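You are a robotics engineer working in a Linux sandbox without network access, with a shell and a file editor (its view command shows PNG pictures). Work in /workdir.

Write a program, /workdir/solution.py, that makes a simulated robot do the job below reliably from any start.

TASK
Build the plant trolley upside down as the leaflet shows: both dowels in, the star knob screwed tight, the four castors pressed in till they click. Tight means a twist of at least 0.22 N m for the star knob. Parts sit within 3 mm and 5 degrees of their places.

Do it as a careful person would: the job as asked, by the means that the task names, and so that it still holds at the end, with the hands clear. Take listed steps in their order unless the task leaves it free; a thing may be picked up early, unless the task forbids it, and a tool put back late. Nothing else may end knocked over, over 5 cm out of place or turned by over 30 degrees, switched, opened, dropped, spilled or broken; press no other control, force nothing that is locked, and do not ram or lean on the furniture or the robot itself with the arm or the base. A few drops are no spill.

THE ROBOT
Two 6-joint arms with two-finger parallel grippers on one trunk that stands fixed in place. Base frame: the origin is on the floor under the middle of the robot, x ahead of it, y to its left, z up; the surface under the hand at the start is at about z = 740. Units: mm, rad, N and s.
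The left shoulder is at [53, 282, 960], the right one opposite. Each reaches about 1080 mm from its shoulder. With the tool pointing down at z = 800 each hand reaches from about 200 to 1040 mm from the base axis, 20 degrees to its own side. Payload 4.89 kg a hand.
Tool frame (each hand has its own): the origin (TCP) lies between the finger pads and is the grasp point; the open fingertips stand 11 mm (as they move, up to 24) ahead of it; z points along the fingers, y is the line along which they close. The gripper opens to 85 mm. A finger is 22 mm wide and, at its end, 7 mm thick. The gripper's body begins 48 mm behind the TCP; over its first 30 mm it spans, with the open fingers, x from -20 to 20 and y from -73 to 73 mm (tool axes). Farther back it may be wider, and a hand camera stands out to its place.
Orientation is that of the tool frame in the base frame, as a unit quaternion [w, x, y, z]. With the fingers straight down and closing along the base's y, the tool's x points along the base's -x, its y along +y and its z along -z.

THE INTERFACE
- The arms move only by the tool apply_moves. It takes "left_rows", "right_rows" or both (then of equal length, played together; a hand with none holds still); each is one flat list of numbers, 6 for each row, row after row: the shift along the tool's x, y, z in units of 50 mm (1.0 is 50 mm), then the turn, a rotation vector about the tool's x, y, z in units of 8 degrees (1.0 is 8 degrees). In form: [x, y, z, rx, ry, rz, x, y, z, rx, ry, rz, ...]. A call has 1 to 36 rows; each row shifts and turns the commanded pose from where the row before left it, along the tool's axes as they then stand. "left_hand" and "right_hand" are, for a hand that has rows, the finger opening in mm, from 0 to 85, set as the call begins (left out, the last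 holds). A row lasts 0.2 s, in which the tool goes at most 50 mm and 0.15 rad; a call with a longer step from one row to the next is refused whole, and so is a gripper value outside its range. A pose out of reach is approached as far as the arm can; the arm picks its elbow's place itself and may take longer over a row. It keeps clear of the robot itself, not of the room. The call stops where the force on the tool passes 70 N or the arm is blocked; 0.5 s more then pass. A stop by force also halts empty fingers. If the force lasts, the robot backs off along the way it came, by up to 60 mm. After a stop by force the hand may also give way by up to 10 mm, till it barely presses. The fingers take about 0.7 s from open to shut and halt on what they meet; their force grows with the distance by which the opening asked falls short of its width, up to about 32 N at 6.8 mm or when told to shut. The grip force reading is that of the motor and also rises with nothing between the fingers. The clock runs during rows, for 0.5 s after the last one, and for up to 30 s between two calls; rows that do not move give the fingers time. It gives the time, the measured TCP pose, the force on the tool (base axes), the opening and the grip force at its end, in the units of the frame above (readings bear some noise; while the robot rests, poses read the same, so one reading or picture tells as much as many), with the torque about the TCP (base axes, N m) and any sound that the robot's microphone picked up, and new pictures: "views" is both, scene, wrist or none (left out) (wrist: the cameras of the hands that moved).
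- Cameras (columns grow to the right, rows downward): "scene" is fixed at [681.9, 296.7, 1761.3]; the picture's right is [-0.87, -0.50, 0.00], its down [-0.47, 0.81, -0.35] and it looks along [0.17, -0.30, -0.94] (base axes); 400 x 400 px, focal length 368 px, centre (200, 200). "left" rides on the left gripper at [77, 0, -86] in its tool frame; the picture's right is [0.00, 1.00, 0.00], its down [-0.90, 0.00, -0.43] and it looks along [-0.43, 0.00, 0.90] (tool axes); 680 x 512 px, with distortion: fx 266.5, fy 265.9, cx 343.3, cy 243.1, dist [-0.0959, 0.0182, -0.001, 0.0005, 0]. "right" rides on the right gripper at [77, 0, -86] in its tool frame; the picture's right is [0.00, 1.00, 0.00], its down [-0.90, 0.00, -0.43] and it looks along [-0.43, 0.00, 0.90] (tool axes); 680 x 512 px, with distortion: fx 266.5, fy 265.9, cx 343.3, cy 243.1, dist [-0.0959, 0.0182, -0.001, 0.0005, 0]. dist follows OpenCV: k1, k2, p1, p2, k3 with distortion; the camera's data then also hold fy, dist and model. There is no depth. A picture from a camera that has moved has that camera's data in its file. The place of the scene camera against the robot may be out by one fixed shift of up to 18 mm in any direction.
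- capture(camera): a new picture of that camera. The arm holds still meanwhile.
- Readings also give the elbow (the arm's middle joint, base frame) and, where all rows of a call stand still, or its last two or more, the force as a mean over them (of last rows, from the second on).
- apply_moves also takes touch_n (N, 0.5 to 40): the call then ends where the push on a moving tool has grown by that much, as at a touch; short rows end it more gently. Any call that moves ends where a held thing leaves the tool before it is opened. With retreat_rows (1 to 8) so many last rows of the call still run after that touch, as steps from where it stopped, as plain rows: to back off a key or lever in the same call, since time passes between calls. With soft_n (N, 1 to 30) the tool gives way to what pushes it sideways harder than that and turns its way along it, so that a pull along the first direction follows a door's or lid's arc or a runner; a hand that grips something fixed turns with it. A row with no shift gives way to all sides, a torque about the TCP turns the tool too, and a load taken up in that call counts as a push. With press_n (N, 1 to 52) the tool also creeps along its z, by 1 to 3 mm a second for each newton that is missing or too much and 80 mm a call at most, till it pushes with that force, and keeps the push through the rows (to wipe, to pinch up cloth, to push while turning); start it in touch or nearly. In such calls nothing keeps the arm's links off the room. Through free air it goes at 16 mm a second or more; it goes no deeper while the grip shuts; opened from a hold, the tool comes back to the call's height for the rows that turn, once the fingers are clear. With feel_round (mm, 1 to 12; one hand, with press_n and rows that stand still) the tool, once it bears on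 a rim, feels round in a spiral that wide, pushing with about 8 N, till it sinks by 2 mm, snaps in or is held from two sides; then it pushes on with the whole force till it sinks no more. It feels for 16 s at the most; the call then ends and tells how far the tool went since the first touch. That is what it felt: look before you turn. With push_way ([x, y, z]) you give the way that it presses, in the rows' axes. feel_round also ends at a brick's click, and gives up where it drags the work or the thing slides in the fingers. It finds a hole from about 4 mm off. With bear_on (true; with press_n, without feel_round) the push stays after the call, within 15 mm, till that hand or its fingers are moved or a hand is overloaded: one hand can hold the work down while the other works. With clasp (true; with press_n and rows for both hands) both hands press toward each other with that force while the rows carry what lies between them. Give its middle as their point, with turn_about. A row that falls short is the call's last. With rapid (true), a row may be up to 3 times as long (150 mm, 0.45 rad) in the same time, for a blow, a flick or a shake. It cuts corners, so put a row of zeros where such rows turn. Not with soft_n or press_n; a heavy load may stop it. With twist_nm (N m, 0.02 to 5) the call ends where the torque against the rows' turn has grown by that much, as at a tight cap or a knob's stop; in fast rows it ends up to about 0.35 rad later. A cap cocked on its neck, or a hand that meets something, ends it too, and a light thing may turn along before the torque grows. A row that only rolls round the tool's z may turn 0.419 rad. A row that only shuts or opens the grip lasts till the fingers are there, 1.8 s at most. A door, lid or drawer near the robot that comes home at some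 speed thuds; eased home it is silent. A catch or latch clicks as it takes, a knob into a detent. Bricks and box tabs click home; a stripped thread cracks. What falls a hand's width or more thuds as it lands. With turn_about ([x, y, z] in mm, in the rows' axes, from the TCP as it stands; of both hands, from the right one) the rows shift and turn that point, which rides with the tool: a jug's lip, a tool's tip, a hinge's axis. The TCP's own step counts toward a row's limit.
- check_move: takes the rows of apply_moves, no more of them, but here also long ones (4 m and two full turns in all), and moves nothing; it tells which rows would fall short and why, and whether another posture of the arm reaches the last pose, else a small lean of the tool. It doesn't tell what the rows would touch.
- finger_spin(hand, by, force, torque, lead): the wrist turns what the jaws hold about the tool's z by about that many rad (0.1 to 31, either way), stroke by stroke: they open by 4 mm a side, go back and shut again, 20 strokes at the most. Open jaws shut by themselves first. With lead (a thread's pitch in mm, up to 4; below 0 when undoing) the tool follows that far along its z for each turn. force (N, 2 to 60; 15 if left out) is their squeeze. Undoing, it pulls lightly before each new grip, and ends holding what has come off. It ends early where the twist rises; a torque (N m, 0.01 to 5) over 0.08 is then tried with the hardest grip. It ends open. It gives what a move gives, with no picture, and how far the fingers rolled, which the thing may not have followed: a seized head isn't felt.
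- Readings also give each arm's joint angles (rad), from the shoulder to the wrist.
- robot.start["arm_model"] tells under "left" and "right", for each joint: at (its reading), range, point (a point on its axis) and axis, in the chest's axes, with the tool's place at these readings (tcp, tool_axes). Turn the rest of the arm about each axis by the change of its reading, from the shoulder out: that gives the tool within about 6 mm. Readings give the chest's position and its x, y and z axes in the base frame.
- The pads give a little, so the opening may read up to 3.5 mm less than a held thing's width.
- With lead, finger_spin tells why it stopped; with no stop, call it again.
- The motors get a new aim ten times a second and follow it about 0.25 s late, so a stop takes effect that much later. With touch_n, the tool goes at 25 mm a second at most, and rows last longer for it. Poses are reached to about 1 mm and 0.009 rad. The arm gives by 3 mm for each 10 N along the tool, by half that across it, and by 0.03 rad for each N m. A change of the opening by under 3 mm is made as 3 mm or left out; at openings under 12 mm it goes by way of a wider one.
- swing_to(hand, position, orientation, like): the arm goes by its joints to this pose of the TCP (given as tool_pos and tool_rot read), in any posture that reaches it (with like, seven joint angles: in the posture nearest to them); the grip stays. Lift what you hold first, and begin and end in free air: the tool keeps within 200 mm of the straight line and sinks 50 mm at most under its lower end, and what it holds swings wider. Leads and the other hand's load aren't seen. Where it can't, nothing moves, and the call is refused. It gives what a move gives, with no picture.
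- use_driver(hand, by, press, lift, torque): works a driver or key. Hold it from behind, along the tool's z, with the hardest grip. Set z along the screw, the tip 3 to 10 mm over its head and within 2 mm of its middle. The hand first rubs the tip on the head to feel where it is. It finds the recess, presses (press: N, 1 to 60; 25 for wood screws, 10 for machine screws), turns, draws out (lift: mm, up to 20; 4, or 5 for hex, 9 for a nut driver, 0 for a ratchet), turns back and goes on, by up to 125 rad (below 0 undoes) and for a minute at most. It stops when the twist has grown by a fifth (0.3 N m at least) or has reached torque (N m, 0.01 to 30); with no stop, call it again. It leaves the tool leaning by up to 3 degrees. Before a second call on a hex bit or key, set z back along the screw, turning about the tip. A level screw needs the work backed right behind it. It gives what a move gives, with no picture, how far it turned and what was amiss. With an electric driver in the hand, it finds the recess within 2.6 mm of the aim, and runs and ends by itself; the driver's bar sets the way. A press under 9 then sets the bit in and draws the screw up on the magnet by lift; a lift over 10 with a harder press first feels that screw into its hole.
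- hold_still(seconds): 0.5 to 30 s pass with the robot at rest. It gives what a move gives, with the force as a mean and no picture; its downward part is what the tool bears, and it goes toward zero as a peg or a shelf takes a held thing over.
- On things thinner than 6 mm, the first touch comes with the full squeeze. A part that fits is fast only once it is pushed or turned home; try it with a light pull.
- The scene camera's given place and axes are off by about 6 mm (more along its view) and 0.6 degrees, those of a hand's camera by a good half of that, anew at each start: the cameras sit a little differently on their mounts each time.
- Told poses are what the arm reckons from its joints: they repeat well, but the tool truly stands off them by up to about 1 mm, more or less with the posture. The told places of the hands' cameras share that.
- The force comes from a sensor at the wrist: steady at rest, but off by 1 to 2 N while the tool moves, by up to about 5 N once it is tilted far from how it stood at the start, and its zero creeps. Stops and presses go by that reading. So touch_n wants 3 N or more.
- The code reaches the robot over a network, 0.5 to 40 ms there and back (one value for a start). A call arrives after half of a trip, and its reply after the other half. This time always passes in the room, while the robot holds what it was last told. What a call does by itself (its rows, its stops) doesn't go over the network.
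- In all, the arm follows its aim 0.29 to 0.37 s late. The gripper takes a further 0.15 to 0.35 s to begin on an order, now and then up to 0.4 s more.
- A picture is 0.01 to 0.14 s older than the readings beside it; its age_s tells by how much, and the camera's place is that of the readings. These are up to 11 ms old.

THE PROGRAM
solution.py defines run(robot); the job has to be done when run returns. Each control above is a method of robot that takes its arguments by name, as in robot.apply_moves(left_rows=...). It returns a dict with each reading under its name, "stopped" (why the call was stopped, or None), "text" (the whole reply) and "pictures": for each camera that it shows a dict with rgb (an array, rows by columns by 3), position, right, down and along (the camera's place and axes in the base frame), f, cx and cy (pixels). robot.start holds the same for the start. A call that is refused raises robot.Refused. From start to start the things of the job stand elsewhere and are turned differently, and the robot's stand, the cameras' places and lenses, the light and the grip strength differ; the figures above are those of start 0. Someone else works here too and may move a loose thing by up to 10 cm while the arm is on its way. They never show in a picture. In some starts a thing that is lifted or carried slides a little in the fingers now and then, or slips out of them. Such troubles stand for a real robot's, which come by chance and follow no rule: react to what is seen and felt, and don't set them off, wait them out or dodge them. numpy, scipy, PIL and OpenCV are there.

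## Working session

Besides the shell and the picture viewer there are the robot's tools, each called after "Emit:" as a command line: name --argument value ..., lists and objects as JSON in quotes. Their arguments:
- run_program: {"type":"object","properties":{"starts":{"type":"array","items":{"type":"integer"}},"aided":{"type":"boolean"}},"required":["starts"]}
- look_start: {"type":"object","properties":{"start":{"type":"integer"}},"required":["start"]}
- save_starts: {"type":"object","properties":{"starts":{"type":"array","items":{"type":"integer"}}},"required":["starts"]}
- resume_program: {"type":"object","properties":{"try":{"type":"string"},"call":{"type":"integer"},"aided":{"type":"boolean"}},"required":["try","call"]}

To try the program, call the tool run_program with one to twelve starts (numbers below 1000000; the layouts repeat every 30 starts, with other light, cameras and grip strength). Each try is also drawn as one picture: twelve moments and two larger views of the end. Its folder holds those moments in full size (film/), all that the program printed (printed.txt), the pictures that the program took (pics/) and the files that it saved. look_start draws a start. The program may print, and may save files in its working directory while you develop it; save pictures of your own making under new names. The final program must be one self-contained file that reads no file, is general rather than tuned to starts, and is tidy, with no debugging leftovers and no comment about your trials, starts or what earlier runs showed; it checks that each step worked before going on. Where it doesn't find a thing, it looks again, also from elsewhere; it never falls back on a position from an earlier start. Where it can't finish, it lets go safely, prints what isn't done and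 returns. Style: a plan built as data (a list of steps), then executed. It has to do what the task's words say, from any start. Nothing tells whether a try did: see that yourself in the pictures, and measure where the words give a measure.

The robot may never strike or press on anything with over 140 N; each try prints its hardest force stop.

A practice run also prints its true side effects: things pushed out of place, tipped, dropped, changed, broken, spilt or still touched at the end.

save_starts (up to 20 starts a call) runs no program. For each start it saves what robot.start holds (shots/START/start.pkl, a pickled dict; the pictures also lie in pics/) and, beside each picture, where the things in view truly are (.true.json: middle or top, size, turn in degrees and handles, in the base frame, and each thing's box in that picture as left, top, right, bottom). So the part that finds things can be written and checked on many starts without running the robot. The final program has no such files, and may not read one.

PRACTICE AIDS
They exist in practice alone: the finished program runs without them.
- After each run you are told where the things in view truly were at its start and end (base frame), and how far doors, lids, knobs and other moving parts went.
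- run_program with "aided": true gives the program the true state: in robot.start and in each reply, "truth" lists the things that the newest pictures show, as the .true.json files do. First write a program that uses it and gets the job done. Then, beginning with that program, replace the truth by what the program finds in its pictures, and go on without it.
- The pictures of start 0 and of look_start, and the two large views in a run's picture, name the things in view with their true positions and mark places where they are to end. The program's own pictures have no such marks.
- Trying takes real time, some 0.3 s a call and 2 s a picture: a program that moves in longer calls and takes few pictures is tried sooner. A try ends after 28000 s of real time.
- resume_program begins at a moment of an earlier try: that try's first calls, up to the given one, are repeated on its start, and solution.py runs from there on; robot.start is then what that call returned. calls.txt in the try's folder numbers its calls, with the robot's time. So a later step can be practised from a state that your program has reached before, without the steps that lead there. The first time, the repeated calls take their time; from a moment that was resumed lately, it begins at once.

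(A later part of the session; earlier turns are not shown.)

Emit:
run_program --starts '[11,22,23,25,26,27]' --aided true

```text
start 11: the program ran to its end; ended at 1481 s after 599 calls; force stops 0; side effects: none; picture: runs/038_start11/film.png
truly, at the start (base frame, mm): lower batten middle [935.0, 302.0, 774.0], turned 0.0 degrees; upper batten middle [935.0, 388.0, 774.0], turned 0.0 degrees; locating dowel middle [840.0, 230.0, 768.0], turned -90.0 degrees; locating dowel middle [900.0, 230.0, 768.0], turned -90.0 degrees; star knob middle [850.0, -130.0, 766.0], turned 0.0 degrees; stem castor middle [845.0, -224.0, 790.0], turned -90.0 degrees; stem castor middle [845.0, -309.0, 790.0], turned -90.0 degrees; stem castor middle [925.0, -224.0, 790.0], turned -90.0 degrees; stem castor middle [925.0, -309.0, 790.0], turned -90.0 degrees
truly, at the end (base frame, mm): lower batten middle [966.0, 39.0, 779.0], turned -90.0 degrees; upper batten middle [966.0, 38.0, 779.0], turned 1.0 degrees; locating dowel middle [965.0, -21.0, 773.0], turned -105.0 degrees; star knob middle [966.0, 39.0, 799.0], turned -7.0 degrees; stem castor middle [875.0, 37.0, 806.0], turned 7.0 degrees; stem castor middle [974.0, -65.0, 806.0], turned -27.0 degrees; stem castor middle [964.0, 147.0, 806.0], turned 105.0 degrees; stem castor middle [1074.0, 36.0, 806.0], turned -29.0 degrees; seat cover middle [962.0, -519.0, 798.0], its own corners [[832.0, -636.0, 799.0], [1080.0, -641.0, 799.0], [1087.0, -409.0, 799.0], [839.0, -404.0, 799.0]], 100% lying open; stool seat board middle [960.0, -520.0, 789.0], turned 0.0 degrees
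truly, parts that move: island right top drawer slides from 0 (shut) to 351 (open) mm: 0 at the start, 0 to 0 on the way, 0 at the end
put in the dowels: PRACTICE DROP of the dowel near [935.5 134.  807.8]
screw the star knob tight: PRACTICE DROP of the star knob near [888.  -35.6 822.1]
press in the castors: the castor slipped out of the fingers
press in the castors: PRACTICE DROP of the castor near [ 845.4 -311.3  836. ]
press in the castors: PRACTICE DROP of the castor near [831.3 -85.4 824. ]
press in the castors: PRACTICE DROP of the castor near [ 862.7 -231.6  827.1]
calls 599 views 118 cpu 294

start 22: the program ran to its end; ended at 1391 s after 578 calls; force stops 0; side effects: none; picture: runs/038_start22/film.png
truly, at the start (base frame, mm): lower batten middle [935.0, 302.0, 774.0], turned 0.0 degrees; upper batten middle [935.0, 388.0, 774.0], turned 0.0 degrees; locating dowel middle [840.0, 230.0, 768.0], turned -90.0 degrees; locating dowel middle [900.0, 230.0, 768.0], turned -90.0 degrees; star knob middle [850.0, -130.0, 766.0], turned 0.0 degrees; stem castor middle [845.0, -224.0, 790.0], turned -90.0 degrees; stem castor middle [845.0, -309.0, 790.0], turned -90.0 degrees; stem castor middle [925.0, -224.0, 790.0], turned -90.0 degrees; stem castor middle [925.0, -309.0, 790.0], turned -90.0 degrees
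truly, at the end (base frame, mm): lower batten middle [965.0, 39.0, 779.0], turned -92.0 degrees; upper batten middle [966.0, 39.0, 779.0], turned -1.0 degrees; locating dowel middle [963.0, -20.0, 773.0], turned -107.0 degrees; star knob middle [965.0, 40.0, 799.0], turned 45.0 degrees; stem castor middle [1073.0, 33.0, 806.0], turned -31.0 degrees; stem castor middle [962.0, 133.0, 806.0], turned -137.0 degrees; stem castor middle [967.0, -68.0, 806.0], turned -57.0 degrees; stem castor middle [872.0, 35.0, 806.0], turned -41.0 degrees; seat cover middle [962.0, -519.0, 798.0], its own corners [[832.0, -636.0, 799.0], [1080.0, -641.0, 799.0], [1087.0, -409.0, 799.0], [839.0, -404.0, 799.0]], 100% lying open; stool seat board middle [960.0, -520.0, 789.0], turned 0.0 degrees
truly, parts that move: island right top drawer slides from 0 (shut) to 351 (open) mm: 0 at the start, 0 to 0 on the way, 0 at the end
put in the dowels: PRACTICE DROP of the dowel near [911.4 158.7 804.8]
screw the star knob tight: PRACTICE DROP of the star knob near [923.8  61.6 837.6]
screw the star knob tight: the star knob is not where it was
screw the star knob tight: the star knob does not lie as that grip needs it
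press in the castors: PRACTICE DROP of the castor near [926.6  36.8 868.6]
press in the castors: PRACTICE DROP of the castor near [ 924.3 -310.8  835.7]
press in the castors: PRACTICE DROP of the castor near [ 923.8 -310.9  835.5]
press in the castors: the hand met something above the castor
press in the castors: PRACTICE DROP of the castor near [722.7 -99.7 782.4]
press in the castors: the castor does not lie as that grip needs it
press in the castors: the castor has slid too far in the fingers
calls 578 views 112 cpu 356

start 23: the program ran to its end; ended at 1257 s after 517 calls; force stops 0; side effects: none; picture: runs/038_start23/film.png
truly, at the start (base frame, mm): lower batten middle [935.0, 302.0, 774.0], turned 0.0 degrees; upper batten middle [935.0, 388.0, 774.0], turned 0.0 degrees; locating dowel middle [840.0, 230.0, 768.0], turned -90.0 degrees; locating dowel middle [900.0, 230.0, 768.0], turned -90.0 degrees; star knob middle [850.0, -130.0, 766.0], turned 0.0 degrees; stem castor middle [845.0, -224.0, 790.0], turned -90.0 degrees; stem castor middle [845.0, -309.0, 790.0], turned -90.0 degrees; stem castor middle [925.0, -224.0, 790.0], turned -90.0 degrees; stem castor middle [925.0, -309.0, 790.0], turned -90.0 degrees
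truly, at the end (base frame, mm): lower batten middle [966.0, 41.0, 779.0], turned -93.0 degrees; upper batten middle [966.0, 41.0, 779.0], turned -4.0 degrees; locating dowel middle [963.0, -20.0, 773.0], turned -110.0 degrees; star knob middle [965.0, 40.0, 799.0], turned -14.0 degrees; stem castor middle [871.0, 40.0, 806.0], turned -58.0 degrees; stem castor middle [968.0, -55.0, 806.0], turned 27.0 degrees; stem castor middle [965.0, 135.0, 806.0], turned -137.0 degrees; stem castor middle [1071.0, 41.0, 806.0], turned 56.0 degrees; seat cover middle [962.0, -519.0, 798.0], its own corners [[832.0, -636.0, 799.0], [1080.0, -641.0, 799.0], [1087.0, -409.0, 799.0], [839.0, -404.0, 799.0]], 100% lying open; stool seat board middle [960.0, -520.0, 789.0], turned 0.0 degrees
truly, parts that move: island right top drawer slides from 0 (shut) to 351 (open) mm: 0 at the start, 0 to 0 on the way, 0 at the end
put in the dowels: PRACTICE DROP of the dowel near [840.7 230.  801. ]
press in the castors: PRACTICE DROP of the castor near [999.   -5.4 863.9]
press in the castors: the hand met something above the castor
press in the castors: the hand met something above the castor
press in the castors: the hand met something above the castor
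press in the castors: PRACTICE DROP of the castor near [856.2  56.2 819.4]
press in the castors: PRACTICE DROP of the castor near [636.5 150.6 782.4]
press in the castors: PRACTICE DROP of the castor near [ 884.7 -271.2  856.7]
calls 517 views 96 cpu 257

start 25: the program ran to its end; ended at 541 s after 236 calls; force stops 0; side effects: none; picture: runs/038_start25/film.png
truly, at the start (base frame, mm): lower batten middle [935.0, 302.0, 774.0], turned 0.0 degrees; upper batten middle [935.0, 388.0, 774.0], turned 0.0 degrees; locating dowel middle [840.0, 230.0, 768.0], turned -90.0 degrees; locating dowel middle [900.0, 230.0, 768.0], turned -90.0 degrees; star knob middle [850.0, -130.0, 766.0], turned 0.0 degrees; stem castor middle [845.0, -224.0, 790.0], turned -90.0 degrees; stem castor middle [845.0, -309.0, 790.0], turned -90.0 degrees; stem castor middle [925.0, -224.0, 790.0], turned -90.0 degrees; stem castor middle [925.0, -309.0, 790.0], turned -90.0 degrees
truly, at the end (base frame, mm): lower batten middle [935.0, 302.0, 774.0], turned 0.0 degrees; upper batten middle [935.0, 388.0, 774.0], turned 0.0 degrees; locating dowel middle [757.0, -98.0, 753.0], turned -94.0 degrees; locating dowel middle [965.0, 100.0, 773.0], turned -100.0 degrees; star knob middle [850.0, -130.0, 766.0], turned 0.0 degrees; stem castor middle [845.0, -224.0, 790.0], turned -90.0 degrees; stem castor middle [845.0, -309.0, 790.0], turned -90.0 degrees; stem castor middle [925.0, -224.0, 790.0], turned -90.0 degrees; stem castor middle [925.0, -309.0, 790.0], turned -90.0 degrees; seat cover middle [962.0, -519.0, 798.0], its own corners [[832.0, -636.0, 799.0], [1080.0, -641.0, 799.0], [1087.0, -409.0, 799.0], [839.0, -404.0, 799.0]], 100% lying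 open; stool seat board middle [960.0, -520.0, 789.0], turned 0.0 degrees
truly, parts that move: island right top drawer slides from 0 (shut) to 351 (open) mm: 0 at the start, 0 to 0 on the way, 0 at the end
put in the dowels: PRACTICE DROP of the dowel near [911.4 158.8 805.3]
put in the dowels: the hand met something above the dowel
put in the dowels: the hand met something above the dowel
put in the dowels: the hand met something above the dowel
put in the dowels: the hand met something above the dowel
put in the dowels: the dowel does not lie as that grip needs it
put in the dowels: the dowel does not lie as that grip needs it
put in the dowels: the hand met something above the dowel
put in the dowels: the hand met something above the dowel
put in the dowels: the hand met something above the dowel
put in the dowels: the hand met something above the dowel
put in the dowels: the hand met something above the dowel
put in the dowels: the hand met something above the dowel
put in the dowels: the hand met something above the dowel
put in the dowels: the hand met something above the dowel
stopped: no dowel was found that could be fitted; not done: put in the dowels, lay the lower batten over stud and dowels, lay the upper batten across it, screw the star knob tight, press in the castors
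calls 236 views 57 cpu 185

start 26: the program ran to its end; ended at 1073 s after 475 calls; force stops 0; side effects: none; picture: runs/038_start26/film.png
truly, at the start (base frame, mm): lower batten middle [935.0, 302.0, 774.0], turned 0.0 degrees; upper batten middle [935.0, 388.0, 774.0], turned 0.0 degrees; locating dowel middle [840.0, 230.0, 768.0], turned -90.0 degrees; locating dowel middle [900.0, 230.0, 768.0], turned -90.0 degrees; star knob middle [850.0, -130.0, 766.0], turned 0.0 degrees; stem castor middle [845.0, -224.0, 790.0], turned -90.0 degrees; stem castor middle [845.0, -309.0, 790.0], turned -90.0 degrees; stem castor middle [925.0, -224.0, 790.0], turned -90.0 degrees; stem castor middle [925.0, -309.0, 790.0], turned -90.0 degrees
truly, at the end (base frame, mm): lower batten middle [965.0, 40.0, 779.0], turned -92.0 degrees; upper batten middle [965.0, 40.0, 779.0], turned -2.0 degrees; locating dowel middle [962.0, -20.0, 773.0], turned -108.0 degrees; star knob middle [965.0, 40.0, 799.0], turned -30.0 degrees; stem castor middle [1072.0, 32.0, 806.0], turned -32.0 degrees; stem castor middle [960.0, -68.0, 806.0], turned -97.0 degrees; stem castor middle [874.0, 43.0, 806.0], turned -2.0 degrees; stem castor middle [962.0, 134.0, 806.0], turned -137.0 degrees; seat cover middle [962.0, -519.0, 798.0], its own corners [[832.0, -636.0, 799.0], [1080.0, -641.0, 799.0], [1087.0, -409.0, 799.0], [839.0, -404.0, 799.0]], 100% lying open; stool seat board middle [960.0, -520.0, 789.0], turned 0.0 degrees
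truly, parts that move: island right top drawer slides from 0 (shut) to 351 (open) mm: 0 at the start, 0 to 0 on the way, 0 at the end
put in the dowels: PRACTICE DROP of the dowel near [840.2 230.4 801.4]
screw the star knob tight: PRACTICE DROP of the star knob near [924.9  59.8 839.2]
press in the castors: PRACTICE DROP of the castor near [926.7 -93.4 848.7]
press in the castors: PRACTICE DROP of the castor near [824.3  64.7 857.8]
press in the castors: PRACTICE DROP of the castor near [824.1   4.9 857.7]
press in the castors: PRACTICE DROP of the castor near [747.3 -53.5 808.7]
calls 475 views 91 cpu 197

start 27: the program ran to its end; ended at 1713 s after 697 calls; force stops 0; side effects: none; picture: runs/038_start27/film.png
truly, at the start (base frame, mm): lower batten middle [935.0, 302.0, 774.0], turned 0.0 degrees; upper batten middle [935.0, 388.0, 774.0], turned 0.0 degrees; locating dowel middle [840.0, 230.0, 768.0], turned -90.0 degrees; locating dowel middle [900.0, 230.0, 768.0], turned -90.0 degrees; star knob middle [850.0, -130.0, 766.0], turned 0.0 degrees; stem castor middle [845.0, -224.0, 790.0], turned -90.0 degrees; stem castor middle [845.0, -309.0, 790.0], turned -90.0 degrees; stem castor middle [925.0, -224.0, 790.0], turned -90.0 degrees; stem castor middle [925.0, -309.0, 790.0], turned -90.0 degrees; seat cover middle [962.0, -519.0, 798.0], its own corners [[832.0, -636.0, 799.0], [1080.0, -641.0, 799.0], [1087.0, -409.0, 799.0], [839.0, -404.0, 799.0]], 100% lying open; stool seat board middle [960.0, -520.0, 789.0], turned 0.0 degrees
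truly, at the end (base frame, mm): lower batten middle [964.0, 40.0, 779.0], turned -92.0 degrees; upper batten middle [965.0, 40.0, 779.0], turned -3.0 degrees; star knob middle [965.0, 40.0, 799.0], turned -5.0 degrees; stem castor middle [1041.0, -17.0, 783.0], turned -135.0 degrees; stem castor middle [1072.0, 30.0, 806.0], turned -33.0 degrees; stem castor middle [964.0, -67.0, 806.0], turned -63.0 degrees; stem castor middle [962.0, 134.0, 806.0], turned -138.0 degrees; seat cover middle [962.0, -519.0, 798.0], its own corners [[832.0, -636.0, 799.0], [1080.0, -641.0, 799.0], [1087.0, -409.0, 799.0], [839.0, -404.0, 799.0]], 100% lying open; stool seat board middle [960.0, -520.0, 789.0], turned 0.0 degrees
truly, parts that move: island right top drawer slides from 0 (shut) to 351 (open) mm: 0 at the start, 0 to 0 on the way, 0 at the end
put in the dowels: PRACTICE DROP of the dowel near [936.5 133.8 807.6]
screw the star knob tight: PRACTICE DROP of the star knob near [924.2  60.2 838.1]
screw the star knob tight: the hand met something above the star knob
press in the castors: PRACTICE DROP of the castor near [ 845.6 -225.3  834.5]
press in the castors: PRACTICE DROP of the castor near [ 844.9 -225.5  834.5]
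press in the castors: PRACTICE DROP of the castor near [997.1  -2.3 866.2]
press in the castors: PRACTICE DROP of the castor near [927.6  37.2 870.2]
press in the castors: the hand met something above the castor
press in the castors: the castor is not where it was
press in the castors: the hand met something above the castor
press in the castors: the hand met something above the castor
press in the castors: the castor is not where it was
press in the castors: the hand met something above the castor
press in the castors: the hand met something above the castor
press in the castors: the hand met something above the castor
press in the castors: the castor is not where it was
press in the castors: the hand met something above the castor
press in the castors: the hand met something above the castor
press in the castors: the hand met something above the castor
press in the castors: the hand met something above the castor
press in the castors: the hand met something above the castor
press in the castors: the hand met something above the castor
press in the castors: the hand met something above the castor
stopped: no castor was found that could be fitted; not done: press in the castors
calls 697 views 139 cpu 414
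```

```bash
cd /workdir && sed -n 15,60p runs/038_start25/dev.txt | cut -c1-185 | sed 's/er\[[^]]*\] //; s/the force on the tool.*/TOUCH/'
```

```text
PLAN dowel [839.6 230.1 769.2] left cost 0.19 w 10 play 20.0 gc 0.0 askew 0 | az -40 lean 35 cam 0.6 spare 245 roll 142 -> [964.5  99.6 772.2] az -50 lean 35 cam 0.6 spare 81 roll 141 
  v14 located dowel at [839.4 230.  769.3] yaw -39.9 tilt 0.0 sup 0.65 | err [-0.6 -0.   1.3] true yaw -90.0 tilt 0
  [39 112s] l jaws=0 p[833.3 235.3 796.2] e[-0.1  0.3 -0.2] F[-0.3 -0.7  0.5]  gap 10.1 spare 245 roll 142  
put in the dowels: PRACTICE DROP of the dowel near [911.4 158.8 805.3]
PLAN dowel [899.7 230.2 767.6] left cost 0.40 w 10 play 20.0 gc 0.0 askew 0 | az -60 lean 35 cam 0.6 spare 156 roll 119 -> [964.5  99.6 772.2] az -70 lean 35 cam 0.6 spare 50 roll 118 
  v18 located dowel at [900.1 230.  768.6] yaw -60.0 tilt 0.0 sup 0.68 | err [0.1 0.  0.6] true yaw -90.0 tilt 0
  [56 146s] l jaws=0 p[896.1 236.7 795.7] e[-0.1 -0.1  0.1] F[-0.4  0.5  0.1]  gap 10.1 spare 155 roll 119  
  v19 hold d[-2.6 -0.1  4.1  0.  -0.8  0. ] dowel at [949.4 141.7 802.7] yaw -70.0 tilt 0.7 sup 0.69 | err [-0.6 -0.3 -4.3] true yaw -100.0 tilt 1 <<<<
  v19 work d[0.3 0.4 0. ] deck at [964.8  40.  769.3] yaw 90.0 tilt 0.0 sup 0.93 | err [-0.2  0.  -0.7] true yaw -90.0 tilt 0
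  v20 hold d[-0.1  0.  -0.  -0.  -0.  -0. ] dowel at [964.8 100.2 790.7] yaw -70.0 tilt 0.2 sup 0.61 | err [-0.2  0.2 -4.3] true yaw -100.0 tilt 1 <<<<
  v20 work d[-0.1  0.2 -0.1] deck at [964.7  40.3 769.1] yaw 90.0 tilt 0.0 sup 0.93 | err [-0.3  0.3 -0.9] true yaw -90.0 tilt 0
  [65 158s] l touch_n=5 p[962.  108.3 801.3] e[0.2 0.6 0.1] F[ 0.8 -0.1  0.2]  gap 10.1 spare 51 roll 118  
  [66 160s] l  p[962.3 108.4 800.2] e[0.5 0.6 4.9] F[-1.1  0.1  8.3]  gap 10.1 spare 50 roll 117  
  [67 161s] l  p[962.6 108.5 800.2] e[0.8 0.8 7.5] F[-1.3  0.2 11.2]  gap 10.1 spare 50 roll 117  
  v22 located dowel at [964.6 100.  768.4] yaw -70.1 tilt 0.0 sup 0.77 | err [-0.4 -0.  -4.6] true yaw -100.0 tilt 0 <<<<
PLAN dowel [859.  204.2 760.4] left cost 4.99 w 10 play 20.0 gc 0.0 askew 0 | az -34 lean 40 cam -0.6 spare 242 roll -28 -> [620.   -2.5 752.8] az 100 lean 50 cam 0.8 spare 38 roll -31 
  v24 located dowel at [859.8 202.7 758.3] yaw -31.7 tilt 82.0 sup 0.68 | err [ 0.8 -1.3 -1.7] true yaw -122.0 tilt 90
  [84 193s] l touch_n=8 p[850.1 208.4 788.2] e[0. 0. 0.] F[ 0.2 -0.9  2.5]  gap 30.0 spare 224 roll -27 TOUCH
put in the dowels: the hand met something above the dowel
PLAN dowel [859.8 202.7 758.3] left cost 5.25 w 10 play 20.0 gc 0.1 askew 0 | az -32 lean 42 cam 0.7 spare 247 roll 155 -> [620.   -2.5 752.8] az 120 lean 40 cam -0.6 spare 40 roll 158 
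  v26 located dowel at [858.4 204.5 759.2] yaw 147.5 tilt 90.0 sup 0.81 | err [-0.6  0.5 -0.8] true yaw -122.0 tilt 90
  [92 214s] l touch_n=8 p[842.6 214.7 786. ] e[0. 0. 0.] F[ 0.1 -0.2  2. ]  gap 30.0 spare 262 roll 156 TOUCH
put in the dowels: the hand met something above the dowel
PLAN dowel [858.4 204.5 759.2] left cost 5.72 w 10 play 20.0 gc 0.1 askew 0 | az -32 lean 50 cam -0.8 spare 260 roll -24 -> [620.   -2.5 752.8] az 120 lean 40 cam 0.6 spare 40 roll -22 
  v28 located dowel at [859.9 202.8 759. ] yaw -29.7 tilt 82.0 sup 0.64 | err [ 0.9 -1.2 -1. ] true yaw -122.0 tilt 90
  [102 238s] l touch_n=8 p[846.5 211.9 787.4] e[0. 0. 0.] F[ 0.4 -0.4  1.6]  gap 30.0 spare 248 roll -25 TOUCH
put in the dowels: the hand met something above the dowel
PLAN dowel [859.9 202.8 759. ] left cost 6.62 w 10 play 20.0 gc 0.1 askew 0 | az -32 lean 42 cam 0.7 spare 246 roll 155 -> [620.   -2.5 752.8] az 120 lean 40 cam -0.6 spare 40 roll 158 
  v30 located dowel at [858.5 204.6 758.4] yaw 147.0 tilt 90.0 sup 0.82 | err [-0.5  0.6 -1.6] true yaw -122.0 tilt 90
  [112 262s] l touch_n=8 p[843.1 214.6 785.7] e[0. 0. 0.] F[-0.3 -0.6  2.1]  gap 30.4 spare 261 roll 156 TOUCH
put in the dowels: the hand met something above the dowel
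PLAN dowel [858.5 204.6 758.4] left cost 7.25 w 10 play 20.0 gc 0.1 askew 0 | az -32 lean 50 cam -0.8 spare 259 roll -24 -> [620.   -2.5 752.8] az 120 lean 40 cam 0.6 spare 40 roll -22 
  v32 located dowel at [857.4 204.9 758.2] yaw 143.9 tilt 90.0 sup 0.54 | err [-1.6  0.9 -1.8] true yaw -122.0 tilt 90 <<<<
put in the dowels: the dowel does not lie as that grip needs it
PLAN dowel [873.1 194.  750.1] left cost 12.81 w 25.8 play 20 gc 1.5 askew 5 | az 87 lean 0 cam 0.0 spare 84 roll -113 -> [717.5 100.  745. ] az -130 lean 0 cam -0.0 spare 198 roll -114
  v34 located dowel at [868.7 195.5 752.5] yaw -29.5 tilt 90.0 sup 0.35 | err [ 9.7 -8.5 -7.5] true yaw -122.0 tilt 90 <<<<
put in the dowels: the dowel does not lie as that grip needs it
PLAN dowel [858.5 203.8 757.7] left cost 7.38 w 10 play 20.0 gc 0.1 askew 0 | az -32 lean 50 cam -0.8 spare 259 roll -24 -> [620.   -2.5 752.8] az 120 lean 40 cam 0.6 spare 40 roll -22 
  v36 located dowel at [862.  201.5 758.8] yaw -30.8 tilt 80.2 sup 0.66 | err [ 3.  -2.5 -1.2] true yaw -122.0 tilt 90 <<<<
  [130 312s] l touch_n=8 p[849.4 209.7 787.4] e[0. 0. 0.] F[ 0.1 -0.4  1.7]  gap 30.4 spare 243 roll -25 TOUCH
put in the dowels: the hand met something above the dowel
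PLAN dowel [862.  201.5 758.8] left cost 6.75 w 10 play 20.0 gc 0.1 askew 0 | az -32 lean 20 cam -0.3 spare 178 roll -27 -> [717.5 100.  752.8] az 80 lean 60 cam 0.9 spare 86 roll -51 L
  v38 located dowel at [861.3 202.1 758.4] yaw -31.2 tilt 70.7 sup 0.74 | err [ 2.3 -1.9 -1.6] true yaw -122.0 tilt 90 <<<<
  [138 328s] l touch_n=8 p[860.5 203.2 787.9] e[0. 0. 0.] F[-0.7 -0.9  1.4]  gap 30.0 spare 139 roll -26 TOUCH
put in the dowels: the hand met something above the dowel
PLAN dowel [861.3 202.1 758.4] left cost 5.48 w 10 play 20.0 gc 0.1 askew 0 | az -19 lean 32 cam 0.5 spare 224 roll 148 -> [620.   -2.5 752.8] az 100 lean 40 cam -0.6 spare 73 roll 144 
```

```bash
cd /workdir && awk '/near \[927.6/{f=1} f' runs/038_start27/dev.txt | grep "PLAN\|located\|touch_n=8\|press in\|found" | cut -c1-175 | sed 's/er\[[^]]*\] //; s/the force on the tool.*/TOUCH/' | head -64
```

```text
press in the castors: PRACTICE DROP of the castor near [927.6  37.2 870.2]
PLAN castor [ 925.1 -311.4  803.5] right cost 0.38 w 23 play 20.0 gc 0.0 askew 0 | az 89 lean 50 cam 0.8 spare 57 roll -69 -> [960.5 132.8 818.7] az 43 lean 50 cam 0.8 spare 2
  v87 located castor at [ 925.3 -311.4  803.7] yaw -90.0 tilt 0.0 sup 0.71 | err [ 0.3 -0.1  0.6] true yaw -90.0 tilt 0
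  v91 located castor at [959.2 131.2 821.9] yaw -138.2 tilt 0.0 sup 0.74 | err [-1.1 -1.3  2.8] true yaw -138.0 tilt 0 <<<<
PLAN castor [918.5 -21.1 789.2] right cost 3.94 w 23 play 20 gc 1.3 askew 1 | az 57 lean 41 cam 0.6 spare 105 roll -129 -> [ 635.  -150.   759.8] az 60 lean 43 cam 0.7 spare 4
  v93 located castor at [917.6 -21.3 791.1] yaw -106.9 tilt 51.8 sup 0.74 | err [ 1.2 -1.1  0.8] true yaw -111.0 tilt 55
PLAN castor [ 635.2 -150.5  761.3] left cost 0.20 w 23 play 20.0 gc 0.1 askew 0 | az 60 lean 3 cam -0.1 spare 114 roll 96 -> [964.8 -70.3 819.6] az -63 lean 55 cam 0.8 spare 3
  v96 located castor at [ 635.2 -146.9  761.2] yaw -115.2 tilt 52.6 sup 0.76 | err [ 0.1 -0.7  1. ] true yaw -114.0 tilt 55
  v100 located castor at [965.8 -69.3 818.7] yaw -63.1 tilt 0.0 sup 0.72 | err [ 0.7 -0.3 -0.4] true yaw -63.0 tilt 0
PLAN castor [1049.7  -27.6  780.8] right cost 25.91 w 67.5 play 20 gc 1.5 askew 5 | az 32 lean 40 cam 0.6 spare 9 roll -164 -> [720.    0.  753.3] az 47 lean 40 cam 0.6 spare 
  v102 located castor at [1048.8  -27.8  782.4] yaw -137.6 tilt 90.0 sup 0.72 | err [ 0.7  0.4 -0.6] true yaw -136.0 tilt 94
  [550 1249s] r touch_n=8 p[1028.6  -23.5  801.2] e[0. 0. 0.] F[ 0.  -1.  -2.1]  gap 85.2 spare 10 roll -163 TOUCH
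press in the castors: the hand met something above the castor
PLAN castor [1048.8  -27.8  782.4] right cost 24.08 w 67.5 play 20 gc 1.4 askew 3 | az 32 lean 40 cam -0.6 spare 10 roll 16 -> [ 635.  -150.   759.8] az -129 lean 50 cam 0.8 s
  v104 located castor at [1049.1  -27.4  785.6] yaw -138.6 tilt 90.0 sup 0.52 | err [1.1 0.9 2.6] true yaw -136.0 tilt 94 <<<<
press in the castors: the castor is not where it was
PLAN castor [1049.1  -27.9  782.4] right cost 24.04 w 67.5 play 20 gc 1.4 askew 4 | az 32 lean 40 cam -0.6 spare 10 roll 16 -> [ 635.  -150.   759.8] az -129 lean 50 cam 0.8 s
  v108 located castor at [1048.2  -27.5  785.9] yaw -140.2 tilt 90.0 sup 0.66 | err [0.6 1.  2.9] true yaw -136.0 tilt 94 <<<<
press in the castors: the hand met something above the castor
PLAN castor [1048.2  -27.5  785.9] right cost 21.76 w 67.5 play 20 gc 1.5 askew 10 | az 25 lean 41 cam 0.6 spare 7 roll -160 -> [720.    0.  753.3] az 47 lean 41 cam 0.7 spare
  v110 located castor at [1049.   -28.2  782.2] yaw -137.0 tilt 90.0 sup 0.73 | err [ 0.7 -0.  -0.8] true yaw -136.0 tilt 94
  [576 1319s] r touch_n=8 p[1034.6  -20.5  807. ] e[0. 0. 0.] F[-0.3 -1.6 -1.9]  gap 85.2 spare 6 roll -157 TOUCH
press in the castors: the hand met something above the castor
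PLAN castor [1049.   -28.2  782.2] right cost 26.15 w 67.5 play 20 gc 1.4 askew 2 | az 32 lean 40 cam -0.6 spare 10 roll 16 -> [ 635.  -150.   759.8] az -129 lean 50 cam 0.8 s
  v112 located castor at [1049.2  -27.4  783.5] yaw -138.0 tilt 92.0 sup 0.65 | err [1.1 0.9 1. ] true yaw -135.0 tilt 94
press in the castors: the castor is not where it was
PLAN castor [1049.3  -27.8  782.1] right cost 26.85 w 67.5 play 20 gc 1.5 askew 4 | az 24 lean 40 cam 0.6 spare 11 roll -172 -> [720.    0.  753.3] az 47 lean 40 cam 0.6 spare
  v116 located castor at [1049.   -27.8  783. ] yaw -137.0 tilt 90.0 sup 0.73 | err [ 0.7  0.3 -0. ] true yaw -135.0 tilt 94
  [594 1369s] r touch_n=8 p[1029.   -21.9  802.9] e[0. 0. 0.] F[ 0.7 -1.3 -1.3]  gap 85.2 spare 11 roll -171 TOUCH
press in the castors: the hand met something above the castor
PLAN castor [1049.   -27.8  783. ] right cost 25.35 w 67.5 play 20 gc 1.4 askew 2 | az 32 lean 40 cam -0.6 spare 10 roll 16 -> [ 635.  -150.   759.8] az -129 lean 50 cam 0.8 s
  v118 located castor at [1048.4  -27.3  784.4] yaw -139.5 tilt 90.0 sup 0.60 | err [0.6 1.1 1.4] true yaw -135.0 tilt 94
  [603 1418s] r touch_n=8 p[1029.5  -21.9  803.4] e[0. 0. 0.] F[ 0.4 -1.8 -1.6]  gap 85.2 spare 10 roll 13 TOUCH
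press in the castors: the hand met something above the castor
PLAN castor [1048.4  -27.3  784.4] left cost 25.52 w 6 play 20 gc 1.6 askew 8 | az -33 lean 41 cam 0.6 spare 25 roll 152 -> [ 722.5 -100.   753.3] az -38 lean 40 cam 0.6 spare
  v120 located castor at [1049.2  -27.8  782.3] yaw -136.7 tilt 90.0 sup 0.68 | err [ 0.8  0.3 -0.7] true yaw -135.0 tilt 94
  [611 1441s] l touch_n=8 p[1013.5   20.1  810.8] e[0. 0. 0.] F[0.  1.2 0.4]  gap 26.4 spare 27 roll 155 TOUCH
press in the castors: the hand met something above the castor
PLAN castor [1049.2  -27.8  782.3] right cost 28.04 w 67.5 play 20 gc 1.4 askew 2 | az 32 lean 40 cam -0.6 spare 10 roll 16 -> [ 635.  -150.   759.8] az -129 lean 50 cam 0.8 s
  v122 located castor at [1049.4  -27.   785.9] yaw -138.7 tilt 90.0 sup 0.59 | err [1.5 1.3 2.9] true yaw -135.0 tilt 94 <<<<
press in the castors: the castor is not where it was
PLAN castor [1049.   -28.3  782.9] right cost 27.39 w 67.5 play 20 gc 1.4 askew 4 | az 32 lean 40 cam -0.6 spare 10 roll 16 -> [ 635.  -150.   759.8] az -129 lean 50 cam 0.8 s
  v126 located castor at [1048.7  -27.1  785.7] yaw -140.3 tilt 90.0 sup 0.57 | err [1.1 1.4 2.7] true yaw -135.0 tilt 94 <<<<
  [631 1555s] r touch_n=8 p[1030.2  -22.8  803.1] e[0. 0. 0.] F[ 0.7 -2.1 -2.2]  gap 85.2 spare 10 roll 13 TOUCH
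press in the castors: the hand met something above the castor
PLAN castor [1048.7  -27.1  785.7] right cost 25.21 w 67.5 play 20 gc 1.4 askew 2 | az 24 lean 40 cam 0.6 spare 11 roll -172 -> [720.    0.  753.3] az 47 lean 40 cam 0.6 spare
  v128 located castor at [1048.9  -27.9  782.8] yaw -137.7 tilt 90.0 sup 0.72 | err [ 0.8  0.3 -0.2] true yaw -135.0 tilt 94
  [640 1575s] r touch_n=8 p[1029.1  -22.3  802.9] e[0. 0. 0.] F[ 0.9 -0.4 -1.3]  gap 85.2 spare 13 roll -170 TOUCH
press in the castors: the hand met something above the castor
PLAN castor [1048.9  -27.9  782.8] left cost 27.67 w 6 play 20 gc 1.6 askew 7 | az -33 lean 41 cam -0.6 spare 25 roll -27 -> [ 722.5 -100.   753.3] az -38 lean 41 cam -0.6 spa
  v130 located castor at [1049.3  -28.6  781.7] yaw -136.5 tilt 93.2 sup 0.66 | err [ 1.  -0.6 -0.6] true yaw -135.0 tilt 94
  [652 1605s] l touch_n=8 p[1014.7   18.9  811.5] e[0. 0. 0.] F[0.3 0.8 1. ]  gap 25.6 spare 20 roll -27 TOUCH
press in the castors: the hand met something above the castor
PLAN castor [1049.3  -28.6  781.7] left cost 27.11 w 6 play 20 gc 1.7 askew 11 | az -49 lean 41 cam 0.6 spare 12 roll 137 -> [ 722.5 -100.   753.3] az -60 lean 46 cam 0.7 spar
  v132 located castor at [1049.2  -27.6  782.3] yaw -136.3 tilt 90.0 sup 0.69 | err [ 0.8  0.4 -0.7] true yaw -135.0 tilt 94
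  [661 1627s] l touch_n=8 p[1016.7   25.   810.3] e[0. 0. 0.] F[0.6 1.5 1. ]  gap 25.6 spare 21 roll 138 TOUCH
press in the castors: the hand met something above the castor
PLAN castor [1049.2  -27.6  782.3] right cost 29.84 w 67.5 play 20 gc 1.9 askew 14 | az 16 lean 40 cam -0.6 spare 9 roll 1 -> [ 635.  -150.   759.8] az -169 lean 50 cam 0.8 sp
  v134 located castor at [1050.9  -28.1  783.1] yaw -138.7 tilt 90.0 sup 0.60 | err [3.  0.3 0.1] true yaw -135.0 tilt 94 <<<<
  [673 1656s] r touch_n=8 p[1031.1  -19.2  803.1] e[0. 0. 0.] F[ 0.3 -1.3 -1.8]  gap 85.2 spare 7 roll -1 TOUCH
press in the castors: the hand met something above the castor
PLAN castor [1050.9  -28.1  783.1] right cost 29.79 w 67.5 play 20 gc 1.5 askew 4 | az 24 lean 40 cam 0.6 spare 9 roll -172 -> [720.    0.  753.3] az 47 lean 40 cam 0.6 spare 
  v136 located castor at [1048.8  -27.9  783. ] yaw -137.2 tilt 90.0 sup 0.73 | err [0.6 0.3 0. ] true yaw -135.0 tilt 94
  [682 1678s] r touch_n=8 p[1028.3  -21.6  802.9] e[0. 0. 0.] F[ 0.8 -1.2 -1.4]  gap 85.2 spare 12 roll -170 TOUCH
```

```bash
cd /workdir; ls; wc -l src/*; cat dev/build.sh; cat src/i_plan.py
```

```text
dev
dev.txt
kin.py
pics
runs
shots
solution.py
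src
start0
truth.py
   91 src/a_geometry.py
  105 src/b_shapes.py
  195 src/c_parts.py
  310 src/d_vision.py
  154 src/e_arms.py
   68 src/f_floor.py
  119 src/g_planner.py
  458 src/h_cell.py
   42 src/i_plan.py
  112 src/z_dev.py
 1654 total
#!/bin/bash
# build.sh            -> final program;  build.sh dev ['python line' ...] -> with logging
cd /workdir; cat src/[a-y]_*.py > solution.py
if [ "$1" = dev ]; then shift; cat src/z_dev.py >> solution.py; for l in "$@"; do echo "$l" >> solution.py; done; fi
python -m pyflakes solution.py 2>/dev/null; python -c "import solution" && wc -l solution.py


# ---------------------------------------------------------------------- plan

@dataclass
class Step:
    name: str
    kind: Kind
    places: list        # for each part: what it is fitted to, and where its foot ends in that part's axes
    entry: float        # so far above that it first meets the work
    fasten: callable    # makes it fast; told its home pose, and whether it was fast already when it was gripped
    rest: float = 0.0   # so far above that it rests before it is made fast
    yaw: float = 0.0


PLAN = [
    Step("put in the dowels", DOWEL, [(DECK, (x, 0, -10)) for x in (-60, 60)], 10, Cell.push_home),
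    Step("lay the lower batten over stud and dowels", LOWER, [(DECK, (0, 0, 0))], 27, Cell.push_home),
    Step("lay the upper batten across it", UPPER, [(LOWER, (0, 0, -9))], 27, Cell.push_home, yaw=90),
    Step("screw the star knob tight", KNOB, [(DECK, (0, 0, 18))], 9, Cell.screw_tight, rest=7.5),
    Step("press in the castors", CASTOR, [(batten, (x, 0, 9)) for batten in (LOWER, UPPER) for x in (-100, 100)],
         15, Cell.click_in, rest=3),
]


def run(robot):
    cell = Cell(robot, [step.kind for step in PLAN for _ in step.places])
    to_do = list(PLAN)
    try:
        cell.calibrate()
        cell.survey()
        while to_do:
            cell.carry_out(to_do[0])
            print("done:", to_do.pop(0).name)
    except (Trouble, robot.Refused) as trouble:
        print(f"stopped: {trouble}; not done:", ", ".join(step.name for step in to_do))
        cell.recover()
    for arm in cell.arms:
        try:
            cell.park(arm)
        except (Trouble, robot.Refused) as trouble:
            print(trouble)
```

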